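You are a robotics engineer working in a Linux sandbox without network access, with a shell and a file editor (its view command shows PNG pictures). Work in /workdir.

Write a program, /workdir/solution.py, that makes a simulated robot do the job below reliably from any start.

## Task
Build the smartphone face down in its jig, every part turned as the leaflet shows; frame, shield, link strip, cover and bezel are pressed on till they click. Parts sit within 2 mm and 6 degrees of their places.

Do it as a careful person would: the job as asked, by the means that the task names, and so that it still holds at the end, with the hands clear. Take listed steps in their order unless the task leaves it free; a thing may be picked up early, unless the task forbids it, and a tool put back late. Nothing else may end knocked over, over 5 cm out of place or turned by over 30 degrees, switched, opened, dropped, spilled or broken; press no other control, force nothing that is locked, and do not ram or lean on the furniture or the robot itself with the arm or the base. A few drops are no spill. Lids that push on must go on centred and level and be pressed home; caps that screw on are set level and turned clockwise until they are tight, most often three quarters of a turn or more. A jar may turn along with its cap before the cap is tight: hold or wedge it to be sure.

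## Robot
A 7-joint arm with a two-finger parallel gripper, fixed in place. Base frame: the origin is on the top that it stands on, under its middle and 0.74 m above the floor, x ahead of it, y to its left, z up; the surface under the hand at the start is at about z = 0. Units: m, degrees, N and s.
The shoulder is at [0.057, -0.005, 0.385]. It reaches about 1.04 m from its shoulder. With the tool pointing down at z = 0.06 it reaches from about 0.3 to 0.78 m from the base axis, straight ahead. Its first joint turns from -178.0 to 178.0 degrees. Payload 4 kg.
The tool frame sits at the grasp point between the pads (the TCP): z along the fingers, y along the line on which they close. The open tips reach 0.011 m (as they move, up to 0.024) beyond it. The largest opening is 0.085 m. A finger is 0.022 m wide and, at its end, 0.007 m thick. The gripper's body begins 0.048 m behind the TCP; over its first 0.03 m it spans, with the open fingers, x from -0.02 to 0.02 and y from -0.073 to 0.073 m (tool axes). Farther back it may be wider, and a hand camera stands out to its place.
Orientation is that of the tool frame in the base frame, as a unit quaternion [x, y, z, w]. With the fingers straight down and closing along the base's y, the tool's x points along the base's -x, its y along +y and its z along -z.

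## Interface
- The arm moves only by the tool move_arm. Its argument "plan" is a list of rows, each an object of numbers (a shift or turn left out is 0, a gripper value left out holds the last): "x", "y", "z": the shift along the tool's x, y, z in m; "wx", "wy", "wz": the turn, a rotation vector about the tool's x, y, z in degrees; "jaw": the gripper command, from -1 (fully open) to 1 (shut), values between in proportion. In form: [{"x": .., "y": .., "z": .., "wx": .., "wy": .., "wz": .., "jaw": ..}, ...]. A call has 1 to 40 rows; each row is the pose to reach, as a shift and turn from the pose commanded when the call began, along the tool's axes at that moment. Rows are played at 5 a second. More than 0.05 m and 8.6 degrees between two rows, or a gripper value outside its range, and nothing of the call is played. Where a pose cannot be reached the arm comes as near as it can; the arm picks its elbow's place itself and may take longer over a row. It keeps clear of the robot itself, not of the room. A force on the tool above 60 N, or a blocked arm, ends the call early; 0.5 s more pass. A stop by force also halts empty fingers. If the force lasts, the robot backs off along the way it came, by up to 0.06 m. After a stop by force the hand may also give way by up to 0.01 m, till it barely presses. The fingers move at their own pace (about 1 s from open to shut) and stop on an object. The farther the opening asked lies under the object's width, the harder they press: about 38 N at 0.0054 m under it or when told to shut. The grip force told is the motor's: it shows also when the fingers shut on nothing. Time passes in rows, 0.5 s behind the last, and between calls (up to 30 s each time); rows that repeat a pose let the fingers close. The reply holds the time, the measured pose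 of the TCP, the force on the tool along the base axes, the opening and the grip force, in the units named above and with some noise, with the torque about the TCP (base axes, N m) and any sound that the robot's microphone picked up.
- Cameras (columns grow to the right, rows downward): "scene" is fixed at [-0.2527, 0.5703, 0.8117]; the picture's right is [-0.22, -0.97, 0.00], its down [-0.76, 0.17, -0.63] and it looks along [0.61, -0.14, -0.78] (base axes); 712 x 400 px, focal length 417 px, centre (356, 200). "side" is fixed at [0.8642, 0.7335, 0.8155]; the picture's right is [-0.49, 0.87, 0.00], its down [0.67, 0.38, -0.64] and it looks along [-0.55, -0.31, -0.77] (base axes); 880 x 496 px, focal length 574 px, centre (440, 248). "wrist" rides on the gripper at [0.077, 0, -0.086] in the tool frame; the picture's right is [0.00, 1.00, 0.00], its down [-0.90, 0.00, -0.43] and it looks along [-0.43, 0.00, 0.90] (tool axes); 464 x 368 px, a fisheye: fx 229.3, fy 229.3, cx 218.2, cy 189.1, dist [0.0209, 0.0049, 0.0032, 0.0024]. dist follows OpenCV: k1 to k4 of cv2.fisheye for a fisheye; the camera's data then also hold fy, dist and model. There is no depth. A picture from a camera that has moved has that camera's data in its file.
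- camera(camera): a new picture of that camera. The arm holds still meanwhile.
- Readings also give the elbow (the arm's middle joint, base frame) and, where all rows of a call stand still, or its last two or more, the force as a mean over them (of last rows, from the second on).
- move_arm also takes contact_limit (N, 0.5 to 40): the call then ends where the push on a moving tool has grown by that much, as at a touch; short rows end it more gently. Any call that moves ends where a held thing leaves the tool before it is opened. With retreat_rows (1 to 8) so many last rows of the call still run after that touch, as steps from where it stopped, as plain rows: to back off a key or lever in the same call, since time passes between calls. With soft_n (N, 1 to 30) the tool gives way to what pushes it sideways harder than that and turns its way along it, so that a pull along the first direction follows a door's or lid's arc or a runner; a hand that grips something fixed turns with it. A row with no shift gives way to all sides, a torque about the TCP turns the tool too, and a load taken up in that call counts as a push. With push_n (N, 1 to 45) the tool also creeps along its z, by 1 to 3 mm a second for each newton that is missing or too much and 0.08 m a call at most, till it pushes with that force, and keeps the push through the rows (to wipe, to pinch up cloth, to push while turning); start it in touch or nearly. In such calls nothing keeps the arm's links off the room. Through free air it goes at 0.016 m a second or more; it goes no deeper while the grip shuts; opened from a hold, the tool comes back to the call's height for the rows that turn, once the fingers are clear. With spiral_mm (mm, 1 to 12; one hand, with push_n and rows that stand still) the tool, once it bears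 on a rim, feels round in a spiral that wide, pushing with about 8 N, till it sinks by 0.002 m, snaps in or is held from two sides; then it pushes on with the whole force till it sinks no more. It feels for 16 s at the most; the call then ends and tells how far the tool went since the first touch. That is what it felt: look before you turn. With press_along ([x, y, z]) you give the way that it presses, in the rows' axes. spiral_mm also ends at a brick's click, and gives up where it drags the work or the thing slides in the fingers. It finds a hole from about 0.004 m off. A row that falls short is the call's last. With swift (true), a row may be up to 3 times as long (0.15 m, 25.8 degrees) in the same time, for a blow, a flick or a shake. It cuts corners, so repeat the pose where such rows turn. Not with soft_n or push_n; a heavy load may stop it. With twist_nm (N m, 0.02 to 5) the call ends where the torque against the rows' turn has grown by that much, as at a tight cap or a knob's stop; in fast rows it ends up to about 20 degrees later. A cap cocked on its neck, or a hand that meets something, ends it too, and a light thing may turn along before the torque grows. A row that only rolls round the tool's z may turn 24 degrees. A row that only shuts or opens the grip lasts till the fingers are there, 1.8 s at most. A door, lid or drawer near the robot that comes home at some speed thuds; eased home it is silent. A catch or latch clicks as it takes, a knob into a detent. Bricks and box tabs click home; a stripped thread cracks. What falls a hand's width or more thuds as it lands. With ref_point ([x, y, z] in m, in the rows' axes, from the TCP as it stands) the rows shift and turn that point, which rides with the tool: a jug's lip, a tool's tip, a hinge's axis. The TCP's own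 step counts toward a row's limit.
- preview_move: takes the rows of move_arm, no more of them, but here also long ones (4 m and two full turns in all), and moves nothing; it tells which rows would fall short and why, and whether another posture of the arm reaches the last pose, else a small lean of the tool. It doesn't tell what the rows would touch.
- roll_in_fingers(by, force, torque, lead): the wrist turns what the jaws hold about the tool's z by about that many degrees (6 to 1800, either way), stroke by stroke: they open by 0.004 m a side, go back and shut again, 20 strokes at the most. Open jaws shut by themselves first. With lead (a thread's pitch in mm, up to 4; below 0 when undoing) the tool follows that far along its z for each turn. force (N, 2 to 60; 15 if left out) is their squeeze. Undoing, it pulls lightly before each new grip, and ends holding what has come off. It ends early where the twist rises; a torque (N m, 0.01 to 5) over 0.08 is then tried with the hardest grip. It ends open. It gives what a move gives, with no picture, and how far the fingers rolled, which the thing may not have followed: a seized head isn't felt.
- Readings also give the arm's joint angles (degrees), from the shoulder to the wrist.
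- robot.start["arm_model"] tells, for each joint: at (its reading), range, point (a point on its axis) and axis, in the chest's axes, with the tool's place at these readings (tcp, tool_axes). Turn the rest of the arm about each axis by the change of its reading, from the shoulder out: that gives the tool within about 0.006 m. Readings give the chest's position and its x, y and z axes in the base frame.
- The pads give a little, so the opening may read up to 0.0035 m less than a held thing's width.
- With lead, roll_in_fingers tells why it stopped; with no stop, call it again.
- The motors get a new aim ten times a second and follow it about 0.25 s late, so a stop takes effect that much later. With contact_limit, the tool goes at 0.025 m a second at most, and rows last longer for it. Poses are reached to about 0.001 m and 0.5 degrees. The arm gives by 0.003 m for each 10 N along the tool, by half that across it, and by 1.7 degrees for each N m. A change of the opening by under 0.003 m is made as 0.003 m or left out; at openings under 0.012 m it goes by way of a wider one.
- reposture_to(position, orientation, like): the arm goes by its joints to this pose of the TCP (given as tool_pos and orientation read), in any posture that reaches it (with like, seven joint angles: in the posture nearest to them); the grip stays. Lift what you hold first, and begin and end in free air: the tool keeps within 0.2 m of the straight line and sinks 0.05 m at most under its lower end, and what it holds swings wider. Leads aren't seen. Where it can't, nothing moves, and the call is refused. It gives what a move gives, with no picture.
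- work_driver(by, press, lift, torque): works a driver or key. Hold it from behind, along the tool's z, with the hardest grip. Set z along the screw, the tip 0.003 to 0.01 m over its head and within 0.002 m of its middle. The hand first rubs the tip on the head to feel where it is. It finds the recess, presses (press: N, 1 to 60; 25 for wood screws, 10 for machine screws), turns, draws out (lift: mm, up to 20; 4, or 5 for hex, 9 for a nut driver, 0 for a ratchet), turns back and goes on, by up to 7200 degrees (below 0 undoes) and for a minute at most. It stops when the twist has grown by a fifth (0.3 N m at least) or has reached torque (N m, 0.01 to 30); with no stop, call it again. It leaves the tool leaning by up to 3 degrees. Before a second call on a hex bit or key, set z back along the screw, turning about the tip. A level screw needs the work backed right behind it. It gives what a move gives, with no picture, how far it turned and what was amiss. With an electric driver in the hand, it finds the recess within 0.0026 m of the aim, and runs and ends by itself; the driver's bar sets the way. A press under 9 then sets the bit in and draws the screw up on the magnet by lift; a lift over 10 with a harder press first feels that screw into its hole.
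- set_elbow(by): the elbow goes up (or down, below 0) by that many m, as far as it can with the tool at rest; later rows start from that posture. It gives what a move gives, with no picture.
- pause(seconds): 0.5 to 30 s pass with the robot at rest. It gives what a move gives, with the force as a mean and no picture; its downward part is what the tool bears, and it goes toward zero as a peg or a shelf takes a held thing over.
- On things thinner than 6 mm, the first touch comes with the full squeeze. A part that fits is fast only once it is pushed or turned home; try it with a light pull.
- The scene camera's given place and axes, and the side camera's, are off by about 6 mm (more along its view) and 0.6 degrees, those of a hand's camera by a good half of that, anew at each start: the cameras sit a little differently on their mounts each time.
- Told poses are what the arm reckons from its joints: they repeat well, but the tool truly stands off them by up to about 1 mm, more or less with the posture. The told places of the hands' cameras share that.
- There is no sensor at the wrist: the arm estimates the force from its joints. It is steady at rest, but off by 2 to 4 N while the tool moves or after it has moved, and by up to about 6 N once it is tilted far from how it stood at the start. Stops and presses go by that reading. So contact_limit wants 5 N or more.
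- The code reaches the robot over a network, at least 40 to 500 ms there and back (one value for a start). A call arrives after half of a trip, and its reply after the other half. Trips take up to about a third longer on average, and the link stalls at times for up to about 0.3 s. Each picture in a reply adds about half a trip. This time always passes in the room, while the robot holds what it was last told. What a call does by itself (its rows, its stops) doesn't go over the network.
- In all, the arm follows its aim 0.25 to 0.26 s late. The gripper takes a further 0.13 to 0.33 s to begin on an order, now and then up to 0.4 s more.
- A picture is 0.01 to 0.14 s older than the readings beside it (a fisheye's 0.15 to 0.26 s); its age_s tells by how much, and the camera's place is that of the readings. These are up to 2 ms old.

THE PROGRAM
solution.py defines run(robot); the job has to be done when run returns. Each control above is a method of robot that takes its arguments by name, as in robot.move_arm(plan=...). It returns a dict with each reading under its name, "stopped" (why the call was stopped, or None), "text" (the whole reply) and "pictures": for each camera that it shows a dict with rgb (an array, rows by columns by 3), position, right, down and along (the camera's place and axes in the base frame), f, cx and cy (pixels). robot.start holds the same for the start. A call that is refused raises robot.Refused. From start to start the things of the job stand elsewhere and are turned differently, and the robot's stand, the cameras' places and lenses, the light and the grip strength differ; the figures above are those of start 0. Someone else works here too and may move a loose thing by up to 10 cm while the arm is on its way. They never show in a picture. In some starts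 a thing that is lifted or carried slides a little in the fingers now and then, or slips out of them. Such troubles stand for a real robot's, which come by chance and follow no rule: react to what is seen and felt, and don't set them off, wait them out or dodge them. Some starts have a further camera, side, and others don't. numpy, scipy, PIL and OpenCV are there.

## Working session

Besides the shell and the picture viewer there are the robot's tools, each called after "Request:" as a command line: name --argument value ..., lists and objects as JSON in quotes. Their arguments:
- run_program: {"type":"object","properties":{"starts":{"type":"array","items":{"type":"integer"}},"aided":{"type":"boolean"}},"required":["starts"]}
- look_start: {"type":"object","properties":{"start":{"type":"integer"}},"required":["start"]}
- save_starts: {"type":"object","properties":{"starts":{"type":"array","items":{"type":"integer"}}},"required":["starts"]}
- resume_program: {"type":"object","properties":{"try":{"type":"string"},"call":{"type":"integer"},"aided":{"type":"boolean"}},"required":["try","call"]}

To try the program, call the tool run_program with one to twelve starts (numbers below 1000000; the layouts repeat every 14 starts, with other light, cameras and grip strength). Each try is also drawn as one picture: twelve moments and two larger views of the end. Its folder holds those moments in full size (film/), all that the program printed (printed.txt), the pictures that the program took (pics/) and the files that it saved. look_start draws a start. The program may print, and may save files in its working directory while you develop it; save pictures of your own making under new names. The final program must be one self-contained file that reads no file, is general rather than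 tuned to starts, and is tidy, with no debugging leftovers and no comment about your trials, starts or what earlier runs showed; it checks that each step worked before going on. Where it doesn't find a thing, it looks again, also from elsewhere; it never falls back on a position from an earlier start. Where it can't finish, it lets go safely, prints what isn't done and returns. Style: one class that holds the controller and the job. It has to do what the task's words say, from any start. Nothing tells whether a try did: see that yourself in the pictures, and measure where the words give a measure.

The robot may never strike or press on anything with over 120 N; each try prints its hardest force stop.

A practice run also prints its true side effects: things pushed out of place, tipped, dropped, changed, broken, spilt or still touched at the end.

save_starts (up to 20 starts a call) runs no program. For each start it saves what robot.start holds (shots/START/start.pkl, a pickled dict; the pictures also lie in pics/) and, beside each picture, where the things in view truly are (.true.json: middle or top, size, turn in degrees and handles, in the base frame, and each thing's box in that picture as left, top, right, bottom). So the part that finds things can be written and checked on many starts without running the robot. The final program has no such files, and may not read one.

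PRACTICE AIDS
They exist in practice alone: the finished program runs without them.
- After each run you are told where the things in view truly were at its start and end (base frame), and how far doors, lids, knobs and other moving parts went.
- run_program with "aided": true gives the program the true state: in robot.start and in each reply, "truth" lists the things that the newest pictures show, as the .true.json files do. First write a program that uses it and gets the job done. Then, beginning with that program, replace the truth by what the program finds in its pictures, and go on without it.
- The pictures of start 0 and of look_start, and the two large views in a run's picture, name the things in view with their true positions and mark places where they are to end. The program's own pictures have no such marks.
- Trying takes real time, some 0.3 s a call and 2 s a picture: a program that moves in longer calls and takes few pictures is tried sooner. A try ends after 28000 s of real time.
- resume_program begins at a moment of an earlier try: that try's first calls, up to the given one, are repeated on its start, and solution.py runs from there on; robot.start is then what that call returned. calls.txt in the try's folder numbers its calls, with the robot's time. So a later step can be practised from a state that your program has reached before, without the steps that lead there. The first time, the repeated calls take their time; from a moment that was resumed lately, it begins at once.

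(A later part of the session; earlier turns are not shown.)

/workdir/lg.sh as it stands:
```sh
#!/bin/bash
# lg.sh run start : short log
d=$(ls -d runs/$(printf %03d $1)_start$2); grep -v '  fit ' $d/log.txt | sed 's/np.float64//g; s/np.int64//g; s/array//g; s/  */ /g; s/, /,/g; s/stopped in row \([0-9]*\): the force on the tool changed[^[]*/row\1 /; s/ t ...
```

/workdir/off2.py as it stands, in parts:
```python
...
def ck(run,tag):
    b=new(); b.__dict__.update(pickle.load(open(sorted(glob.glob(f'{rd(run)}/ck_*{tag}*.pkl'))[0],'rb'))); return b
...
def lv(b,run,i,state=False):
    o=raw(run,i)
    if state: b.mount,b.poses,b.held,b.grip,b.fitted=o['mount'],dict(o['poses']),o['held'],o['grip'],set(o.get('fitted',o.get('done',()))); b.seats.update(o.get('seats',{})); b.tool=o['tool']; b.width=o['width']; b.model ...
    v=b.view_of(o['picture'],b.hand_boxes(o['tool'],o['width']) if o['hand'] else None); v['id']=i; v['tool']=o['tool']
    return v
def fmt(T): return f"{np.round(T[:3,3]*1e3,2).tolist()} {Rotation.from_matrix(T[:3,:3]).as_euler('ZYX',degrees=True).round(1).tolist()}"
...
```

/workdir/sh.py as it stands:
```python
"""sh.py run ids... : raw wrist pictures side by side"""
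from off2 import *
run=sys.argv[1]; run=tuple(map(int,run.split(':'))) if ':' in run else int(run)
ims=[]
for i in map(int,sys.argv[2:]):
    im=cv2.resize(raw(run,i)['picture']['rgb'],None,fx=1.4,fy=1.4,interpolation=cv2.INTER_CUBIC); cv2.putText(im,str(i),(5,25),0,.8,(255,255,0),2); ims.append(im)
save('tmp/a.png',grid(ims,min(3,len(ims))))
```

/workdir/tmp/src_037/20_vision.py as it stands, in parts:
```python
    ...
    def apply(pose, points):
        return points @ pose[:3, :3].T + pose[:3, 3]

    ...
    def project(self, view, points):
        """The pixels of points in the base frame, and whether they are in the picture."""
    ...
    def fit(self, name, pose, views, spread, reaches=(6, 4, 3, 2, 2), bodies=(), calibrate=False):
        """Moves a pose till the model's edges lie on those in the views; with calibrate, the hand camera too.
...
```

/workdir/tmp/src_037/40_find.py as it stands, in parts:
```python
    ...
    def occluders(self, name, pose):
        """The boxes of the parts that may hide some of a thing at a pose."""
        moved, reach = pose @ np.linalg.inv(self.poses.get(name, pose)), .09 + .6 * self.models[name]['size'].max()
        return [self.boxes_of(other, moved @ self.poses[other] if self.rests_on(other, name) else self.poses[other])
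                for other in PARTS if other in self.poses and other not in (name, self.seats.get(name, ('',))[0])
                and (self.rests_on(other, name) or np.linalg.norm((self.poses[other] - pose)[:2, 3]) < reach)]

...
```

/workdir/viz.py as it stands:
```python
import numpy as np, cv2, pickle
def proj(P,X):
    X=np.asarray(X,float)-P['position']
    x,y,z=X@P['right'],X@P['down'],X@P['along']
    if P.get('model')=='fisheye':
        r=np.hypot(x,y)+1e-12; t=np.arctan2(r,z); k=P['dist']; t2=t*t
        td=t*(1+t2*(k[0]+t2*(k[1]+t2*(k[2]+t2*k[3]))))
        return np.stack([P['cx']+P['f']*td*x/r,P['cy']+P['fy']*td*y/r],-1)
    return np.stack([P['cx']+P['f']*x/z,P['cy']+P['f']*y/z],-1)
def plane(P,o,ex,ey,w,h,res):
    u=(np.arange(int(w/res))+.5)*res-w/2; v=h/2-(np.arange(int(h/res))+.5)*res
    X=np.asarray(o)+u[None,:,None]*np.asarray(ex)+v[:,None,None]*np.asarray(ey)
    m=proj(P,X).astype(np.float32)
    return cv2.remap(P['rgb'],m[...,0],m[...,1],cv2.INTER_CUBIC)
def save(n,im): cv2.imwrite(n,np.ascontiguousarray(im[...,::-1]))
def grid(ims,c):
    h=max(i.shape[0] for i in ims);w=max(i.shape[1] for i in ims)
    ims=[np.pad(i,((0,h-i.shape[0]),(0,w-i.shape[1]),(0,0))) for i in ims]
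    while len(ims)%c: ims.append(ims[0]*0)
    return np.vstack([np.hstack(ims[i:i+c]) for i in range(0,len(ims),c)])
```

```bash
cd /workdir; ls runs/037_start114 | grep -E "^v(06[6-9]|09[5-9]|100)" | tr '\n' ' '; echo; ls runs/037_start118 | grep -E "^v0(5[6-9]|6)" | tr '\n' ' '; W=150 ./lg.sh 37 114 | grep -v refused | sed -n '/===== silver/,/===== battery/p' | grep -E "RATING|MISFIT|MEND|SLIDE|PLAN|TROUBLE|=====" | cut -c1-150
```

```text
v0664.pkl v0667.pkl v0672.pkl v0682.pkl v0685.pkl v0697.pkl v0952.pkl v0955.pkl v0958.pkl v0963.pkl v0966.pkl v0969.pkl v0972.pkl v0980.pkl v0985.pkl v0988.pkl v0991.pkl v0994.pkl v0997.pkl v1000.pkl v1003.pkl v1006.pkl v1009.pkl 
v0562.pkl v0575.pkl v0578.pkl v0584.pkl v0588.pkl v0603.pkl v0611.pkl v0614.pkl v0626.pkl v0629.pkl v0639.pkl v0642.pkl v0648.pkl v0652.pkl v0659.pkl v0667.pkl v0670.pkl v0683.pkl v0686.pkl [390] ===== silver camera cpu 164
[399] RATING silver camera 0.94 [446.81,98.63,10.42] [140.6,0.0,0.0] 
[399] PLAN silver camera [446.87,98.59,10.66] [140.6,0.0,0.0] hold [0.0,0.0,25.77] [0.0,0.0,0.0] cost 1.4541 width 0.0146 bite 0.0016
[431] RATING silver camera 0.69 [510.75,-152.89,25.3] [42.9,-0.8,17.9] 
[431] MISFIT silver camera [1.75,-0.51,0.29] [-3.3,-16.8,-1.5] rise 2.57
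[431] MEND silver camera 0
[432] SLIDE silver camera [ 1.5 -2.8 -0. ] 4 [511.97,-154.51,55.49] [131.4,0.0,0.0]
[447] RATING silver camera 0.85 [511.46,-154.93,24.74] [46.6,0.0,-0.0] 
[447] MISFIT silver camera [-0.28,-0.12,-0.24] [1.6,1.9,0.4] rise 0.06
[447] ===== gold camera cpu 167
[455] RATING gold camera 0.46 [483.72,68.09,9.48] [140.4,0.0,0.0] 
[455] PLAN gold camera [484.04,67.88,10.66] [140.4,0.0,0.0] hold [-4.5,0.0,25.57] [0.0,0.0,0.0] cost 2.2388 width 0.0146 bite 0.0016
[487] RATING gold camera 0.35 [521.12,-165.95,24.98] [133.4,-14.4,13.3] 
[502] RATING gold camera 0.31 [522.32,-165.46,24.33] [45.5,-0.0,-0.0] [-0.0,-0.0,7.0] [180.0,0.0,180.0]
[514] RATING gold camera 0.49 [523.81,-165.12,26.37] [46.4,0.0,-0.0] [-0.0,-0.0,7.0] [180.0,0.0,180.0]
[514] PLAN gold camera [523.29,-164.78,24.42] [46.2,0.0,-0.0] hold [0.0,18.35,24.78] [90.0,60.0,-0.0] cost 9.1918 width 0.0126 bite 0.0027
[541] RATING gold camera 0.51 [702.88,-249.88,7.66] [-121.3,-0.0,0.0] [-0.0,2.6,7.3] [0.0,0.0,90.0]
[541] PLAN gold camera [702.88,-249.88,7.66] [-121.3,-0.0,0.0] hold [-0.0,-3.0,33.59] [90.0,0.0,0.0] cost 1.2234 width 0.0126 bite 0.0030
[570] RATING gold camera 0.56 [697.43,-247.85,10.15] [148.4,0.0,0.0] 
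[570] PLAN gold camera [697.34,-247.99,10.67] [148.3,0.0,0.0] hold [-4.5,0.0,25.57] [0.0,0.0,0.0] cost 2.3824 width 0.0146 bite 0.0016
[602] RATING gold camera 0.42 [521.48,-164.45,24.36] [132.8,-14.1,-4.8] 
[602] MISFIT gold camera [1.87,-0.7,-0.18] [-1.1,-14.8,-5.2] rise 2.07
[602] MEND gold camera 0
[603] SLIDE gold camera [ 1.4 -3.1 0. ] 2 [522.21,-166.05,54.92] [-136.8,0.0,0.0]
[618] RATING gold camera 0.55 [522.93,-165.28,25.75] [134.0,-7.7,-5.3] 
[618] MISFIT gold camera [0.85,-1.06,0.44] [-0.9,-7.7,-4.9] rise 1.9
[618] ===== earpiece cpu 195
[626] RATING earpiece 0.94 [522.13,36.38,10.24] [140.7,-0.0,-0.0] 
[626] PLAN earpiece [522.02,36.5,10.66] [140.8,-0.0,-0.0] hold [0.0,0.0,25.97] [180.0,0.0,0.0] cost 0.8375 width 0.0147 bite 0.0020
[659] RATING earpiece 0.89 [536.99,-179.83,23.93] [134.7,0.0,-0.0] 
[659] MISFIT earpiece [-0.19,-0.12,-0.86] [-0.4,0.4,-0.8] rise -0.7
[659] ===== battery cpu 197
```

```bash
cd /workdir; python3 sh.py 37:114 659 700 955 958 972 1009; cp tmp/a.png tmp/b.png; python3 sh.py 37:118 575 578 642 670 683 686
```

```text
(no output)
```

View /workdir/tmp/b.png

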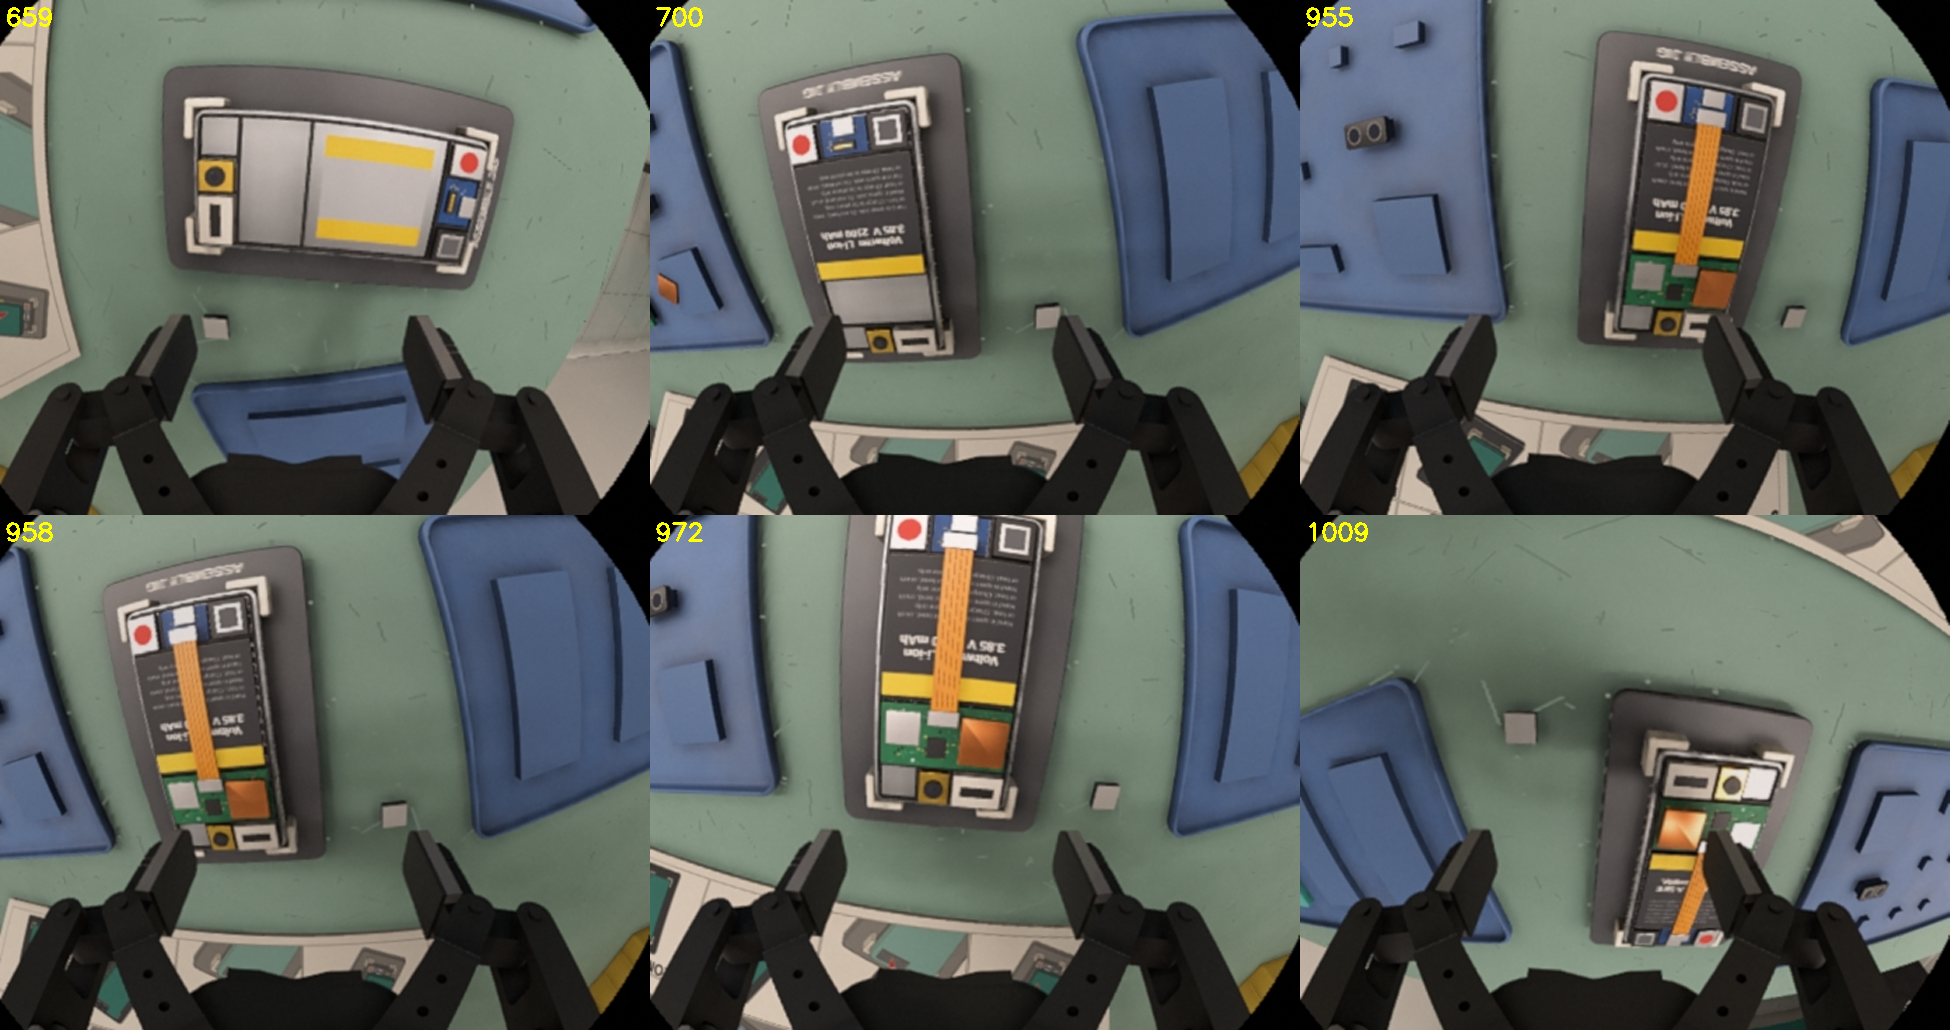

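View /workdir/tmp/a.png

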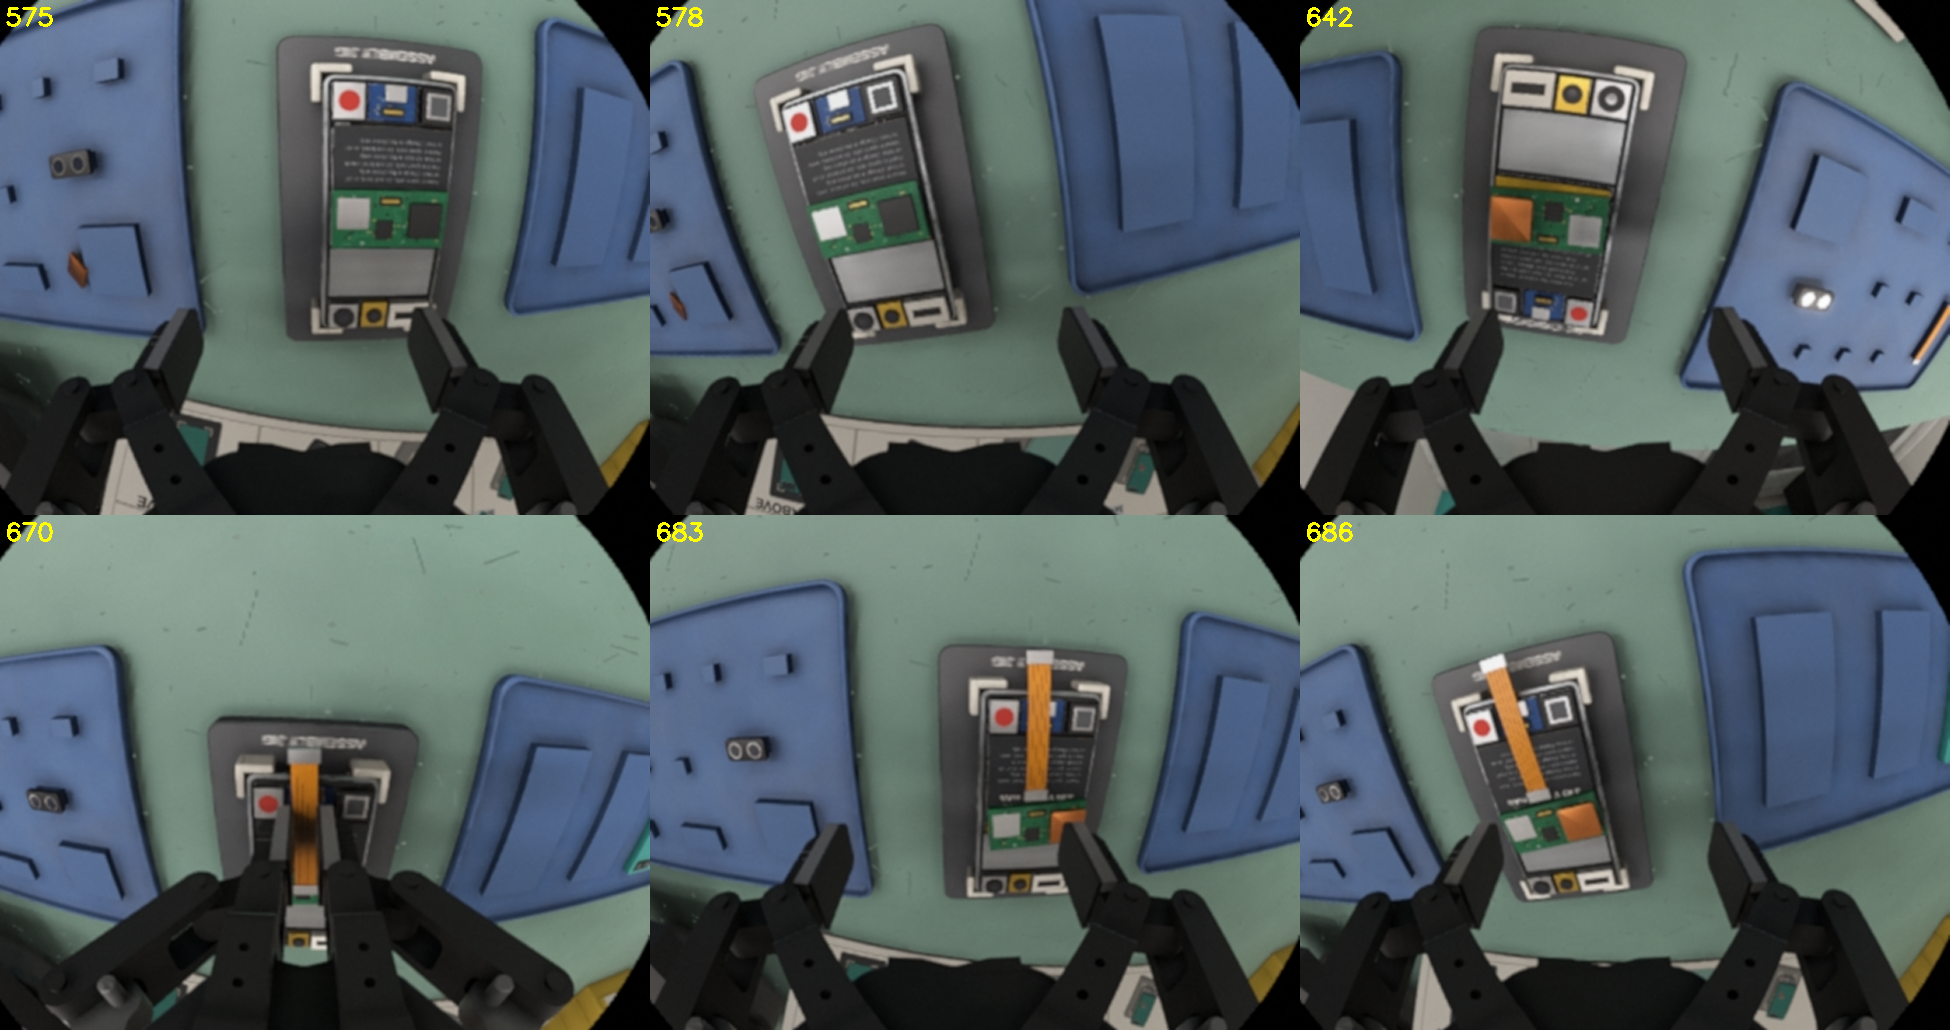

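```bash
cd /workdir; cat > t13.py <<'E'
from off2 import *
run=tuple(map(int,sys.argv[1].split(':'))); names=sys.argv[2].split(','); ims=[]
b=ck(run,'display')
for i in map(int,sys.argv[3:]):
    v=lv(b,run,i,True); im=cv2.resize(v['rgb'],None,fx=3,fy=3,interpolation=cv2.INTER_CUBIC); P=[]
    for n in names:
        p=b.project(v,b.apply(b.poses[n],b.models[n]['points']))[0]; P.append(p)
        for u in p: cv2.circle(im,tuple(np.round(((u+.5)*3-.5)*16).astype(int)),14,(255,0,255),-1,cv2.LINE_AA,4)
        print(i,n,fmt(b.poses[n]),round(b.fit(n,b.poses[n],[v],(3,3,.2,.1,.1,3),(6,4,3,2,2),b.occluders(n,b.poses[n]))[1],2))
    c=np.clip((np.vstack(P).mean(0)*3).astype(int),220,np.array(im.shape[1::-1])-220); im=im[c[1]-220:c[1]+220,c[0]-220:c[0]+220].copy(); cv2.putText(im,str(i),(5,25),0,.8,(255,255,0),2); ims.append(im)
save('tmp/a.png',grid(ims,min(4,len(ims))))
E
python3 t13.py 37:118 "main board" 626 629 639 642 667 670 683 686; grep -E "^(63[0-9]|64[0-3]|66[2-9]|67[0-9]) " runs/037_start118/trace.txt | cut -c1-170
```

```text
626 main board [391.14, 306.8, 30.09] [-178.4, 0.0, 0.0] 0.63
629 main board [391.14, 306.8, 30.09] [-178.4, 0.0, 0.0] 0.6
639 main board [388.83, 306.9, 29.89] [-178.3, 0.0, 0.0] 0.53
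642 main board [388.83, 306.9, 29.89] [-178.3, 0.0, 0.0] 0.64
667 main board [391.57, 309.64, 29.91] [-176.9, 0.0, 0.0] 0.0
670 main board [392.12, 308.86, 29.94] [-176.8, 0.0, 0.0] 0.0
683 main board [392.4, 308.53, 30.06] [-176.8, 0.0, 0.0] 0.2
686 main board [392.4, 308.53, 30.06] [-176.8, 0.0, 0.0] 0.17
630 826.9 move_arm 1 {} [368.6, 344.5, 74.6] [89.8, 0.0, 0.0] w 0.0 36.5 F [2.08, 0.86, 1.59] q [47.4, 48.7, -0.9, 103.5, 1.6, 27.7, -139.6] None []
631 828.2 reposture_to 0 {} [404.3, 307.8, 71.5] [91.5, 0.0, 0.0] w 0.0 35.9 F [1.9, 1.1, -0.1] q [41.7, 49.1, 0.0, 103.7, 0.0, 27.2, -130.1] None []
632 829.0 move_arm 1 {} [404.8, 307.9, 66.1] [91.5, 0.1, -0.1] w 0.0 36.2 F [0.1, 0.2, 1.0] q [41.8, 49.7, 0.2, 103.6, 0.0, 26.6, -130.1] None []
633 837.4 move_arm 39 {'contact_limit': 30} [407.1, 310.2, 61.1] [91.8, -0.2, -0.5] w 0.0 34.2 F [-1.2, -1.0, 5.4] q [42.0, 50.4, 0.4, 103.5, -0.5, 25.6, -129.6] stopped 
634 838.8 move_arm 4 {} [407.6, 310.3, 67.3] [91.6, -0.3, -0.5] w 0.0 36.3 F [0.7, 1.8, -0.3] q [42.0, 49.6, 0.5, 103.6, -0.6, 26.3, -129.5] None []
635 839.6 move_arm 1 {} [407.5, 310.3, 69.9] [91.6, -0.3, -0.5] w 0.0 35.7 F [0.8, 0.6, 0.7] q [42.0, 49.3, 0.5, 103.5, -0.6, 26.6, -129.5] None []
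636 841.8 move_arm 1 {} [407.7, 310.6, 70.1] [91.6, -0.3, -0.5] w 0.0851 0.0 F [0.78, 0.58, 0.6] q [42.0, 49.3, 0.5, 103.5, -0.6, 26.6, -129.5] None []
637 843.3 reposture_to 0 {} [443.2, 345.6, 76.2] [90.0, 0.2, 0.0] w 0.0851 0.0 F [0.1, -0.2, 0.5] q [42.8, 52.4, 1.4, 92.1, -1.8, 35.5, -130.4] None []
638 844.4 pause 0 {'seconds': 0.5} [442.9, 345.3, 76.1] [90.0, 0.0, 0.0] w 0.0851 0.0 F [0.1, -0.14, 0.54] q [42.8, 52.4, 1.4, 92.2, -1.8, 35.5, -130.4] None []
640 846.0 reposture_to 0 {} [360.4, 337.5, 76.1] [100.0, -0.0, -0.0] w 0.0851 0.2 F [1.7, 1.4, 1.3] q [49.1, 47.8, 1.4, 105.7, -2.4, 26.5, -125.9] None []
641 847.1 pause 0 {'seconds': 0.5} [360.7, 337.6, 76.0] [100.0, -0.0, 0.2] w 0.0851 0.0 F [1.73, 1.43, 1.34] q [49.0, 47.9, 1.3, 105.6, -2.4, 26.6, -125.9] None []
643 849.2 pause 0 {'seconds': 0.5} [360.8, 337.6, 76.0] [100.0, -0.0, 0.2] w 0.0851 0.0 F [1.69, 1.43, 1.34] q [49.0, 47.9, 1.3, 105.6, -2.4, 26.6, -125.9] None []
662 872.3 move_arm 1 {} [34.2, 358.8, 32.6] [-91.9, 0.1, 0.1] w 0.0101 27.7 F [0.28, 1.66, 0.77] q [94.0, 50.2, -0.1, 123.3, 1.1, 6.4, -7.0] None []
663 873.5 move_arm 3 {} [34.0, 358.4, 40.1] [-91.9, 0.1, 0.1] w 0.0101 28.2 F [-0.2, 0.5, 1.4] q [93.9, 48.9, -0.1, 123.5, 1.1, 7.4, -7.0] None []
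664 875.0 move_arm 4 {} [35.1, 358.7, 72.1] [-91.9, 0.2, 0.1] w 0.0101 27.6 F [1.2, 1.2, 1.6] q [93.7, 43.8, -0.3, 123.8, 1.2, 12.2, -6.9] None []
665 878.5 reposture_to 0 {} [388.5, 352.7, 71.8] [-86.7, 0.2, 0.0] w 0.0101 27.7 F [-1.2, 0.8, -1.1] q [47.1, 50.3, 0.5, 99.7, -1.0, 29.9, 47.4] None []
666 879.6 pause 0 {'seconds': 0.5} [388.5, 352.7, 72.0] [-86.7, 0.2, 0.1] w 0.0101 27.8 F [-1.19, 0.92, -1.15] q [47.2, 50.3, 0.5, 99.7, -1.0, 29.8, 47.3] None []
668 881.2 move_arm 4 {} [387.6, 352.0, 61.7] [-86.8, -1.4, 0.0] w 0.0101 28.0 F [-1.17, 1.79, 0.03] q [48.7, 51.8, 1.7, 98.8, -0.5, 30.4, 46.1] None []
669 882.3 pause 0 {'seconds': 0.5} [387.6, 352.1, 61.9] [-86.8, -1.3, 0.1] w 0.0101 27.8 F [-1.31, 1.93, 0.2] q [48.7, 51.8, 1.7, 98.7, -0.5, 30.4, 46.1] None []
671 883.8 move_arm 3 {} [387.7, 352.1, 60.5] [-86.8, -2.9, 0.2] w 0.0101 27.9 F [0.29, 1.09, 0.17] q [50.1, 52.4, 2.8, 97.5, -0.1, 32.1, 45.0] None []
672 885.2 move_arm 4 {} [388.3, 352.4, 59.6] [-86.8, -3.2, -0.3] w 0.0101 27.4 F [-0.58, 0.9, 0.62] q [49.9, 52.7, 2.7, 96.8, -0.1, 33.0, 45.1] None []
673 886.6 move_arm 4 {} [388.3, 352.4, 59.6] [-86.8, -2.9, 0.2] w 0.0101 27.8 F [-1.13, 0.13, -0.4] q [50.0, 52.5, 2.8, 97.4, -0.1, 32.1, 45.0] None []
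674 888.0 move_arm 4 {} [387.4, 351.7, 59.7] [-86.8, -2.9, 0.2] w 0.0101 28.3 F [1.3, 0.74, -0.5] q [50.0, 52.4, 2.8, 97.6, -0.1, 32.0, 44.9] None []
675 889.4 move_arm 4 {} [387.7, 352.7, 60.3] [-86.7, -2.8, -0.3] w 0.0101 27.7 F [0.75, 1.06, 0.15] q [49.5, 52.5, 2.3, 97.1, -0.2, 32.6, 45.3] None []
676 891.6 move_arm 8 {'contact_limit': 6} [387.8, 352.6, 56.9] [-86.7, -2.8, -0.3] w 0.0101 28.1 F [-0.49, 0.47, 1.63] q [49.5, 52.9, 2.3, 97.1, -0.2, 32.2, 45.3] None []
677 892.7 move_arm 1 {} [387.8, 352.6, 56.9] [-86.7, -2.8, -0.3] w 0.014 0.0 F [-0.51, 0.48, 1.65] q [49.5, 52.9, 2.3, 97.1, -0.2, 32.2, 45.3] None []
678 893.9 move_arm 3 {} [387.5, 352.1, 65.2] [-86.7, -2.8, -0.3] w 0.014 0.0 F [0.1, 1.2, -1.1] q [49.5, 51.9, 2.3, 97.2, -0.1, 33.1, 45.3] None []
679 894.7 move_arm 1 {} [388.0, 352.8, 72.4] [-86.7, -2.7, -0.3] w 0.014 0.1 F [-0.4, 1.7, 0.8] q [49.5, 51.1, 2.3, 97.2, 0.0, 33.9, 45.2] None []
```

View /workdir/tmp/a.png

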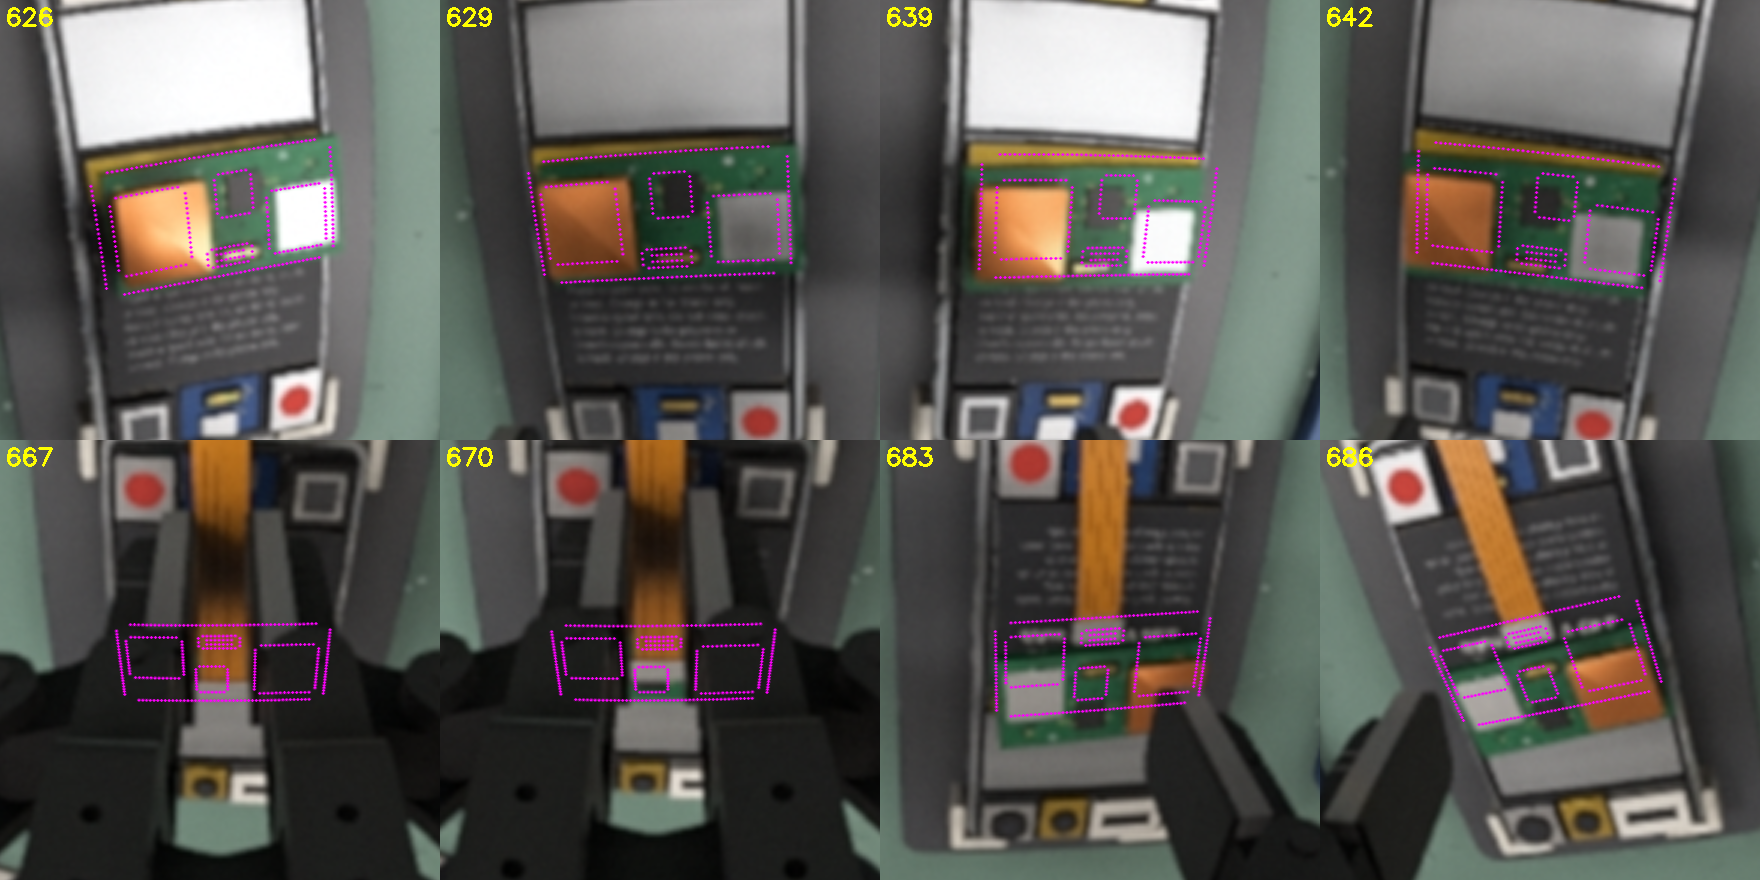

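```bash
cd /workdir; grep -E "^(64[3-9]|65[0-9]) " runs/037_start118/trace.txt | cut -c1-150;  python3 t13.py 37:118 "main board" 642 648 652 659; grep -E "^(101[0-9]|102[0-2]) " runs/037_start114/trace.txt | cut -c1-170; grep -E "PLAN silver|closed|TROUBLE" runs/037_start114/log.txt | tail -75 | grep -E "PLAN|closed" | sed 's/.*hold/hold/; s/.*closed/   closed/' | paste - - | cut -c1-170
```

```text
643 849.2 pause 0 {'seconds': 0.5} [360.8, 337.6, 76.0] [100.0, -0.0, 0.2] w 0.0851 0.0 F [1.69, 1.43, 1.34] q [49.0, 47.9, 1.3, 105.6, -2.4, 26.6, -1
644 850.0 move_arm 1 {} [360.8, 337.6, 76.0] [100.0, -0.0, 0.2] w 0.0851 0.1 F [1.68, 1.44, 1.35] q [49.0, 47.9, 1.3, 105.6, -2.4, 26.6, -125.9] None 
646 857.6 reposture_to 0 {} [0.6, 317.6, 57.9] [-79.8, -0.1, 0.2] w 0.0851 0.1 F [1.8, 1.0, -0.6] q [100.6, 45.3, 0.0, 130.2, 3.8, 4.7, -4.3] None []
647 858.8 pause 0 {'seconds': 0.5} [0.7, 317.7, 57.8] [-79.9, -0.1, 0.2] w 0.0851 0.1 F [1.72, 1.01, -0.58] q [100.5, 45.3, 0.0, 130.2, 3.8, 4.7, -4.3
650 860.4 reposture_to 0 {} [67.9, 318.2, 58.6] [-99.8, 0.2, -0.1] w 0.0851 0.0 F [1.2, 2.0, 2.0] q [88.3, 45.1, 0.0, 131.4, -0.4, 3.3, -7.7] None []
651 861.5 pause 0 {'seconds': 0.5} [67.8, 317.9, 58.6] [-99.7, 0.2, -0.0] w 0.0851 0.1 F [0.98, 1.65, 2.0] q [88.5, 45.1, 0.1, 131.4, -0.4, 3.3, -7.7]
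655 864.2 move_arm 1 {} [67.8, 317.9, 58.5] [-100.0, 0.2, -0.0] w 0.0178 0.0 F [-0.1, 1.44, 0.61] q [88.5, 45.1, 0.1, 131.4, -0.6, 3.3, -7.8] None []
656 865.2 move_arm 2 {} [67.8, 317.7, 72.2] [-100.0, 0.2, -0.0] w 0.0178 0.1 F [-0.1, 2.2, -0.3] q [88.5, 42.6, 0.2, 131.6, -0.6, 5.6, -7.9] None []
657 866.4 reposture_to 0 {} [34.4, 358.5, 71.8] [-91.9, 0.1, 0.1] w 0.0178 0.1 F [-0.2, 0.7, -0.4] q [93.9, 43.8, -0.1, 123.7, 1.1, 12.3, -6.9] None [
658 867.5 pause 0 {'seconds': 0.5} [34.6, 358.4, 71.6] [-91.9, 0.1, 0.1] w 0.0178 0.2 F [-0.15, 0.76, -0.38] q [93.8, 43.8, -0.2, 123.8, 1.1, 12.2, -6
642 main board [388.83, 306.9, 29.89] [-178.3, 0.0, 0.0] 0.64
648 main board [391.57, 309.64, 29.91] [-176.9, 0.0, 0.0] 0.0
652 main board [391.57, 309.64, 29.91] [-176.9, 0.0, 0.0] 0.0
659 main board [391.57, 309.64, 29.91] [-176.9, 0.0, 0.0] 0.0
1010 1530.0 move_arm 1 {} [578.7, -185.9, 58.3] [49.9, 0.0, -0.1] w 0.0228 0.1 F [-1.7, 1.5, -0.71] q [-19.8, 57.2, -0.1, 83.9, 0.4, 38.8, -110.6] None []
1011 1531.0 move_arm 2 {} [578.1, -185.6, 71.5] [49.9, 0.1, 0.0] w 0.0228 0.1 F [-1.6, 2.5, -1.9] q [-19.8, 55.8, 0.0, 84.1, 0.2, 40.1, -110.5] None []
1012 1536.6 reposture_to 0 {} [598.4, -295.3, 77.5] [161.4, -4.9, 23.4] w 0.0228 0.2 F [-2.2, 1.6, 0.1] q [-17.5, 65.8, -0.3, 62.9, 27.6, 59.8, -16.2] None []
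1013 1542.1 reposture_to 0 {} [633.3, -407.6, 129.4] [-85.8, -51.3, -19.7] w 0.0228 0.1 F [-2.1, 0.3, -1.7] q [-14.5, 78.3, 0.8, 41.8, 54.7, 76.7, 77.4] None []
1014 1547.7 reposture_to 0 {} [569.9, -227.1, 68.7] [137.6, 60.0, 0.1] w 0.0228 0.0 F [0.3, 0.0, -0.1] q [-3.4, 70.2, 6.1, 124.7, 149.9, 69.2, 165.7] None []
1015 1548.8 pause 0 {'seconds': 0.5} [570.0, -227.2, 68.8] [137.6, 60.0, 0.1] w 0.0228 0.0 F [0.39, 0.0, -0.14] q [-3.5, 70.2, 6.1, 124.7, 149.9, 69.1, 165.7] None []
1017 1550.4 move_arm 4 {} [569.2, -227.5, 31.1] [137.4, 59.7, 0.0] w 0.0228 0.1 F [-0.9, 0.0, 5.0] q [1.3, 76.5, 11.7, 121.5, 150.4, 67.8, 158.2] None []
1018 1551.8 move_arm 7 {'contact_limit': 7} [569.4, -227.5, 30.6] [137.2, 59.5, -0.4] w 0.0228 0.1 F [-1.4, 0.0, 3.0] q [3.8, 76.9, 14.9, 121.6, 151.3, 65.7, 154.8] stopp
1019 1553.0 move_arm 1 {} [569.5, -227.4, 30.6] [137.9, 59.5, 0.3] w 0.0106 0.1 F [-1.57, 0.21, 3.25] q [4.0, 76.9, 15.0, 121.6, 151.1, 65.5, 155.0] None []
1020 1554.2 move_arm 1 {} [569.1, -227.8, 30.7] [137.6, 59.7, 0.3] w 0.0186 0.0 F [-2.9, -1.17, 3.89] q [4.1, 77.0, 15.0, 121.5, 150.6, 65.5, 155.0] None []
1021 1555.4 move_arm 1 {} [569.3, -227.4, 30.9] [137.6, 59.6, 0.1] w 0.0099 0.0 F [-1.96, -1.81, 3.57] q [4.1, 77.0, 15.0, 121.6, 150.9, 65.7, 154.9] None []
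1022 1556.8 move_arm 1 {} [569.3, -227.4, 31.0] [137.5, 59.8, -0.1] w 0.0228 0.1 F [-1.94, -0.54, 4.9] q [4.1, 77.1, 15.0, 121.6, 150.9, 66.0, 154.7] None []
   closed [7.62, 0.45, -4.04] [-0.1, -0.4, 0.2] 0.0099 0.0 [-1.96 -1.81  3.57]	hold [0.0, 18.33, 22.62] [90.0, 60.0, -0.0] cost 8.5299 width 0.0145 bite 0.0051
   closed [6.7, -0.58, -4.03] [-0.1, -0.5, 0.1] 0.0103 0.1 [-0.86 -0.55  4.06]	hold [-2.14, 18.33, 23.94] [79.7, 59.5, -11.9] cost 9.9004 width 0.0145 bite 0.0029
   closed [4.29, -0.88, -2.84] [0.3, -1.0, 0.0] 0.0103 0.0 [-1.07  0.24 -0.1 ]	hold [0.0, 18.33, 22.62] [90.0, 60.0, -0.0] cost 10.0281 width 0.0145 bite 0.0051
   closed [6.49, -0.13, -4.2] [-0.2, -0.7, -0.1] 0.0091 0.2 [-0.62  0.87  3.9 ]	hold [-2.14, 18.33, 23.94] [79.7, 59.5, -11.9] cost 11.3990 width 0.0145 bite 0.0029
   closed [5.69, -0.32, -2.55] [-0.0, -0.5, -0.0] 0.0099 0.0 [-0.81  0.7   2.72]	hold [0.0, 18.33, 22.62] [90.0, 60.0, -0.0] cost 11.5282 width 0.0145 bite 0.0051
   closed [6.59, -0.27, -4.03] [-0.1, -1.2, 0.0] 0.0095 0.0 [-0.1  -0.19  0.36]	hold [-2.14, 18.33, 23.94] [79.7, 59.5, -11.9] cost 12.8988 width 0.0145 bite 0.0029
   closed [5.06, -0.81, -2.53] [0.1, -0.4, -0.2] 0.0103 0.2 [-0.89 -0.38  2.64]	hold [0.0, 18.33, 22.62] [90.0, 60.0, -0.0] cost 13.0284 width 0.0145 bite 0.0051
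   closed [7.09, -0.34, -3.96] [0.0, -0.7, 0.2] 0.0099 0.1 [0.5  0.48 4.07]	hold [-2.14, 18.33, 23.94] [79.7, 59.5, -11.9] cost 14.3978 width 0.0145 bite 0.0029
   closed [5.87, -1.16, -3.46] [0.2, -0.3, -0.0] 0.0103 0.0 [0.46 0.96 2.24]	hold [0.0, 18.33, 22.62] [90.0, 60.0, -0.0] cost 14.5287 width 0.0145 bite 0.0051
   closed [6.79, -0.2, -3.88] [0.2, -0.8, 0.4] 0.0099 0.1 [-0.23  1.66  1.59]	hold [-2.14, 18.33, 23.94] [79.7, 59.5, -11.9] cost 15.8981 width 0.0145 bite 0.0029
   closed [5.03, -0.49, -2.85] [-0.2, -0.5, 0.1] 0.0099 0.0 [0.43 0.37 1.15]	hold [0.0, 18.33, 22.62] [90.0, 60.0, -0.0] cost 16.0282 width 0.0145 bite 0.0051
   closed [6.61, 0.26, -4.19] [0.4, -1.0, 0.3] 0.0091 0.1 [-0.27  0.06  1.87]	hold [-2.14, 18.33, 23.94] [79.7, 59.5, -11.9] cost 17.3985 width 0.0145 bite 0.0029
   closed [5.15, -0.48, -3.24] [0.1, -0.3, -0.0] 0.0103 0.1 [-1.66 -0.03  3.88]	hold [0.0, 18.33, 22.62] [90.0, 60.0, -0.0] cost 17.5280 width 0.0145 bite 0.0051
   closed [6.3, 0.2, -4.72] [0.6, -0.8, 0.0] 0.0099 0.2 [0.38 0.67 0.96]	hold [-2.14, 18.33, 23.94] [79.7, 59.5, -11.9] cost 18.9000 width 0.0145 bite 0.0029
   closed [5.29, -0.26, -3.26] [0.2, -0.2, 0.2] 0.0095 0.0 [0.04 0.59 2.14]	hold [0.0, 18.33, 22.62] [90.0, 60.0, -0.0] cost 19.0286 width 0.0145 bite 0.0051
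   closed [6.95, -0.08, -4.0] [-0.0, -0.6, 0.0] 0.0099 0.1 [-1.89  0.1   5.29]	hold [-2.14, 18.33, 23.94] [79.7, 59.5, -11.9] cost 20.3972 width 0.0145 bite 0.0029
   closed [4.86, -1.1, -3.22] [-0.2, -0.4, -0.1] 0.0095 0.0 [-1.55  1.4   2.84]	hold [0.0, 18.33, 22.62] [90.0, 60.0, -0.0] cost 20.5288 width 0.0145 bite 0.0051
   closed [6.82, -0.29, -4.82] [-0.1, -0.6, 0.1] 0.0099 0.1 [0.   0.02 1.06]	hold [-2.14, 18.33, 23.94] [79.7, 59.5, -11.9] cost 21.8976 width 0.0145 bite 0.0029
   closed [5.75, -0.91, -3.33] [0.1, -0.3, 0.1] 0.0103 0.0 [ 0.33 -0.34  2.08]	hold [0.0, 18.33, 22.62] [90.0, 60.0, -0.0] cost 22.0285 width 0.0145 bite 0.0051
   closed [6.62, -0.15, -4.37] [-0.0, -0.4, -0.2] 0.0099 0.2 [-0.25  1.03  2.65]	hold [-2.14, 18.33, 23.94] [79.7, 59.5, -11.9] cost 23.3993 width 0.0145 bite 0.0029
   closed [5.83, -1.17, -3.13] [0.1, -0.1, -0.2] 0.0095 0.1 [-0.02  0.29  3.82]	hold [0.0, 18.33, 22.62] [90.0, 60.0, -0.0] cost 23.5282 width 0.0145 bite 0.0051
   closed [6.68, -0.04, -4.27] [0.1, -0.3, 0.1] 0.0103 0.0 [-0.55  1.81  4.58]	hold [-2.14, 18.33, 23.94] [79.7, 59.5, -11.9] cost 24.8998 width 0.0145 bite 0.0029
   closed [4.92, -0.38, -3.07] [-0.1, -0.4, -0.0] 0.0103 0.1 [-1.52  0.68  2.26]	hold [0.0, 18.33, 22.62] [90.0, 60.0, -0.0] cost 25.0281 width 0.0145 bite 0.0051
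   closed [7.93, -0.06, -3.91] [0.2, -0.3, 0.3] 0.0095 0.0 [-0.67 -0.96  3.41]	hold [-2.14, 18.33, 23.93] [79.7, 59.5, -11.9] cost 26.3994 width 0.0145 bite 0.0029
   closed [5.19, -0.77, -2.92] [0.0, -0.7, 0.2] 0.0103 0.1 [0.12 0.07 2.01]	
```

View /workdir/tmp/a.png

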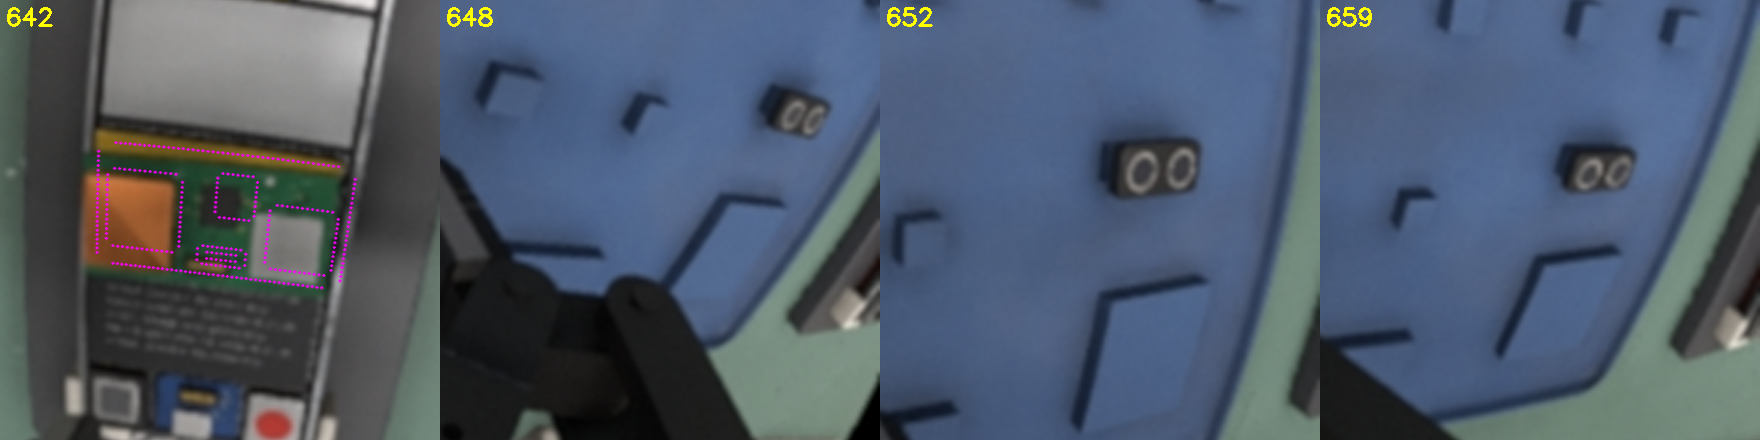

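```bash
cd /workdir; ls runs/037_start114 | grep -E "^v0(48|49|50|51|52|53|54|6[01])" | tr '\n' ' '; python3 t13.py 37:114 "gold camera" 484 487 499 502 511 514 538 541 599 602 615 618 | head -0;  W=150 ./lg.sh 37 114 | grep -v refused | sed -n '/===== gold/,/===== earp/p' | cut -c1-150 | head -40
```

```text
v0484.pkl v0487.pkl v0490.pkl v0493.pkl v0496.pkl v0499.pkl v0502.pkl v0505.pkl v0508.pkl v0511.pkl v0514.pkl v0520.pkl v0538.pkl v0541.pkl v0546.pkl v0602.pkl v0615.pkl v0618.pkl [447] ===== gold camera cpu 167
[455] RATING gold camera 0.46 [483.72,68.09,9.48] [140.4,0.0,0.0] 
[455] carry gold camera 2.2 hardness 0 shove None
[455] PLAN gold camera [484.04,67.88,10.66] [140.4,0.0,0.0] hold [-4.5,0.0,25.57] [0.0,0.0,0.0] cost 2.2388 width 0.0146 bite 0.0016
[460] last look [0.03,0.01,-0.0] [0.2,-0.0,0.0] 0.7352241705608416
[462] at grip [-0.34,0.19,0.03] [0.2,-0.0,0.1]
[463] closed [-0.34,0.19,0.03] [0.2,-0.0,0.1] 0.0144 15.8 [-0.69 1.48 2.09]
[468] grip [-0.37,0.58,-0.05] [-0.0,0.2,0.0] 0.63 1
[471] grip [0.04,0.11,-0.03] [-0.1,-0.6,0.0] 0.69 1
[472] above rim 5.5 drop 1.2 [-0.07,0.31,7.29] [-0.3,-0.0,-0.1]
[477] down [-0.44,-0.6,2.38] [-0.2,0.2,0.1] [0.04 1.74 4.47]
[487] RATING gold camera 0.35 [521.12,-165.95,24.98] [133.4,-14.4,13.3] 
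[502] RATING gold camera 0.31 [522.32,-165.46,24.33] [45.5,-0.0,-0.0] [-0.0,-0.0,7.0] [180.0,0.0,180.0]
[514] RATING gold camera 0.49 [523.81,-165.12,26.37] [46.4,0.0,-0.0] [-0.0,-0.0,7.0] [180.0,0.0,180.0]
[514] carry gold camera 9.2 hardness 0.6 shove None
[514] PLAN gold camera [523.29,-164.78,24.42] [46.2,0.0,-0.0] hold [0.0,18.35,24.78] [90.0,60.0,-0.0] cost 9.1918 width 0.0126 bite 0.0027
[520] last look [1.51,-0.01,-0.0] [-0.6,-0.0,-0.0] 0.7567999309350107
[523] at grip [-0.48,-0.29,0.37] [-0.3,0.0,0.1]
[524] closed [0.13,1.34,0.24] [-0.0,0.6,-0.2] 0.0144 24.5 [-1.24 -0.85 -0.43]
[531] set down gold camera [705.24,-251.55,19.38] [-120.6,-0.1,90.1] 36.8
[541] RATING gold camera 0.51 [702.88,-249.88,7.66] [-121.3,-0.0,0.0] [-0.0,2.6,7.3] [0.0,0.0,90.0]
[541] carry gold camera 1.2 hardness 0 shove None
[541] PLAN gold camera [702.88,-249.88,7.66] [-121.3,-0.0,0.0] hold [-0.0,-3.0,33.59] [90.0,0.0,0.0] cost 1.2234 width 0.0126 bite 0.0030
[546] last look [0.26,0.58,-0.0] [0.1,-0.0,0.0] 0.5886320969479075
[548] at grip [-0.2,-0.29,-0.05] [-0.0,-0.1,-0.1]
[549] closed [-0.28,-0.24,-0.15] [-0.0,-0.1,-0.1] 0.0144 24.1 [-0.9 -0.26 0.42]
[558] set down gold camera [707.85,-252.76,13.64] [59.4,-0.1,-60.1] 37.0
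[570] RATING gold camera 0.56 [697.43,-247.85,10.15] [148.4,0.0,0.0] 
[570] carry gold camera 2.4 hardness 0 shove None
[570] PLAN gold camera [697.34,-247.99,10.67] [148.3,0.0,0.0] hold [-4.5,0.0,25.57] [0.0,0.0,0.0] cost 2.3824 width 0.0146 bite 0.0016
[575] last look [-0.17,-0.49,-0.0] [-0.0,-0.0,-0.0] 0.7527475733320486
[577] at grip [-0.02,0.1,-0.06] [0.3,0.0,-0.1]
[578] closed [-0.02,0.1,-0.26] [0.3,0.0,-0.1] 0.0148 15.9 [1.85 1.55 3.02]
[583] grip [-0.69,0.97,-0.06] [0.2,0.7,-0.0] 0.62 1
[586] grip [-0.03,-0.45,-0.05] [-0.1,0.9,0.0] 0.67 1
[587] above rim 5.5 drop 1.2 [-0.05,0.18,6.7] [-0.1,0.3,-0.2]
[592] down [-0.28,0.02,1.89] [-0.1,0.4,-0.1] [-2.37 1.11 4.2 ]
[602] RATING gold camera 0.42 [521.48,-164.45,24.36] [132.8,-14.1,-4.8] 
[602] MISFIT gold camera [1.87,-0.7,-0.18] [-1.1,-14.8,-5.2] rise 2.07
[602] MEND gold camera 0Exception ignored on flushing sys.stdout:
BrokenPipeError: [Errno 32] Broken pipe
```

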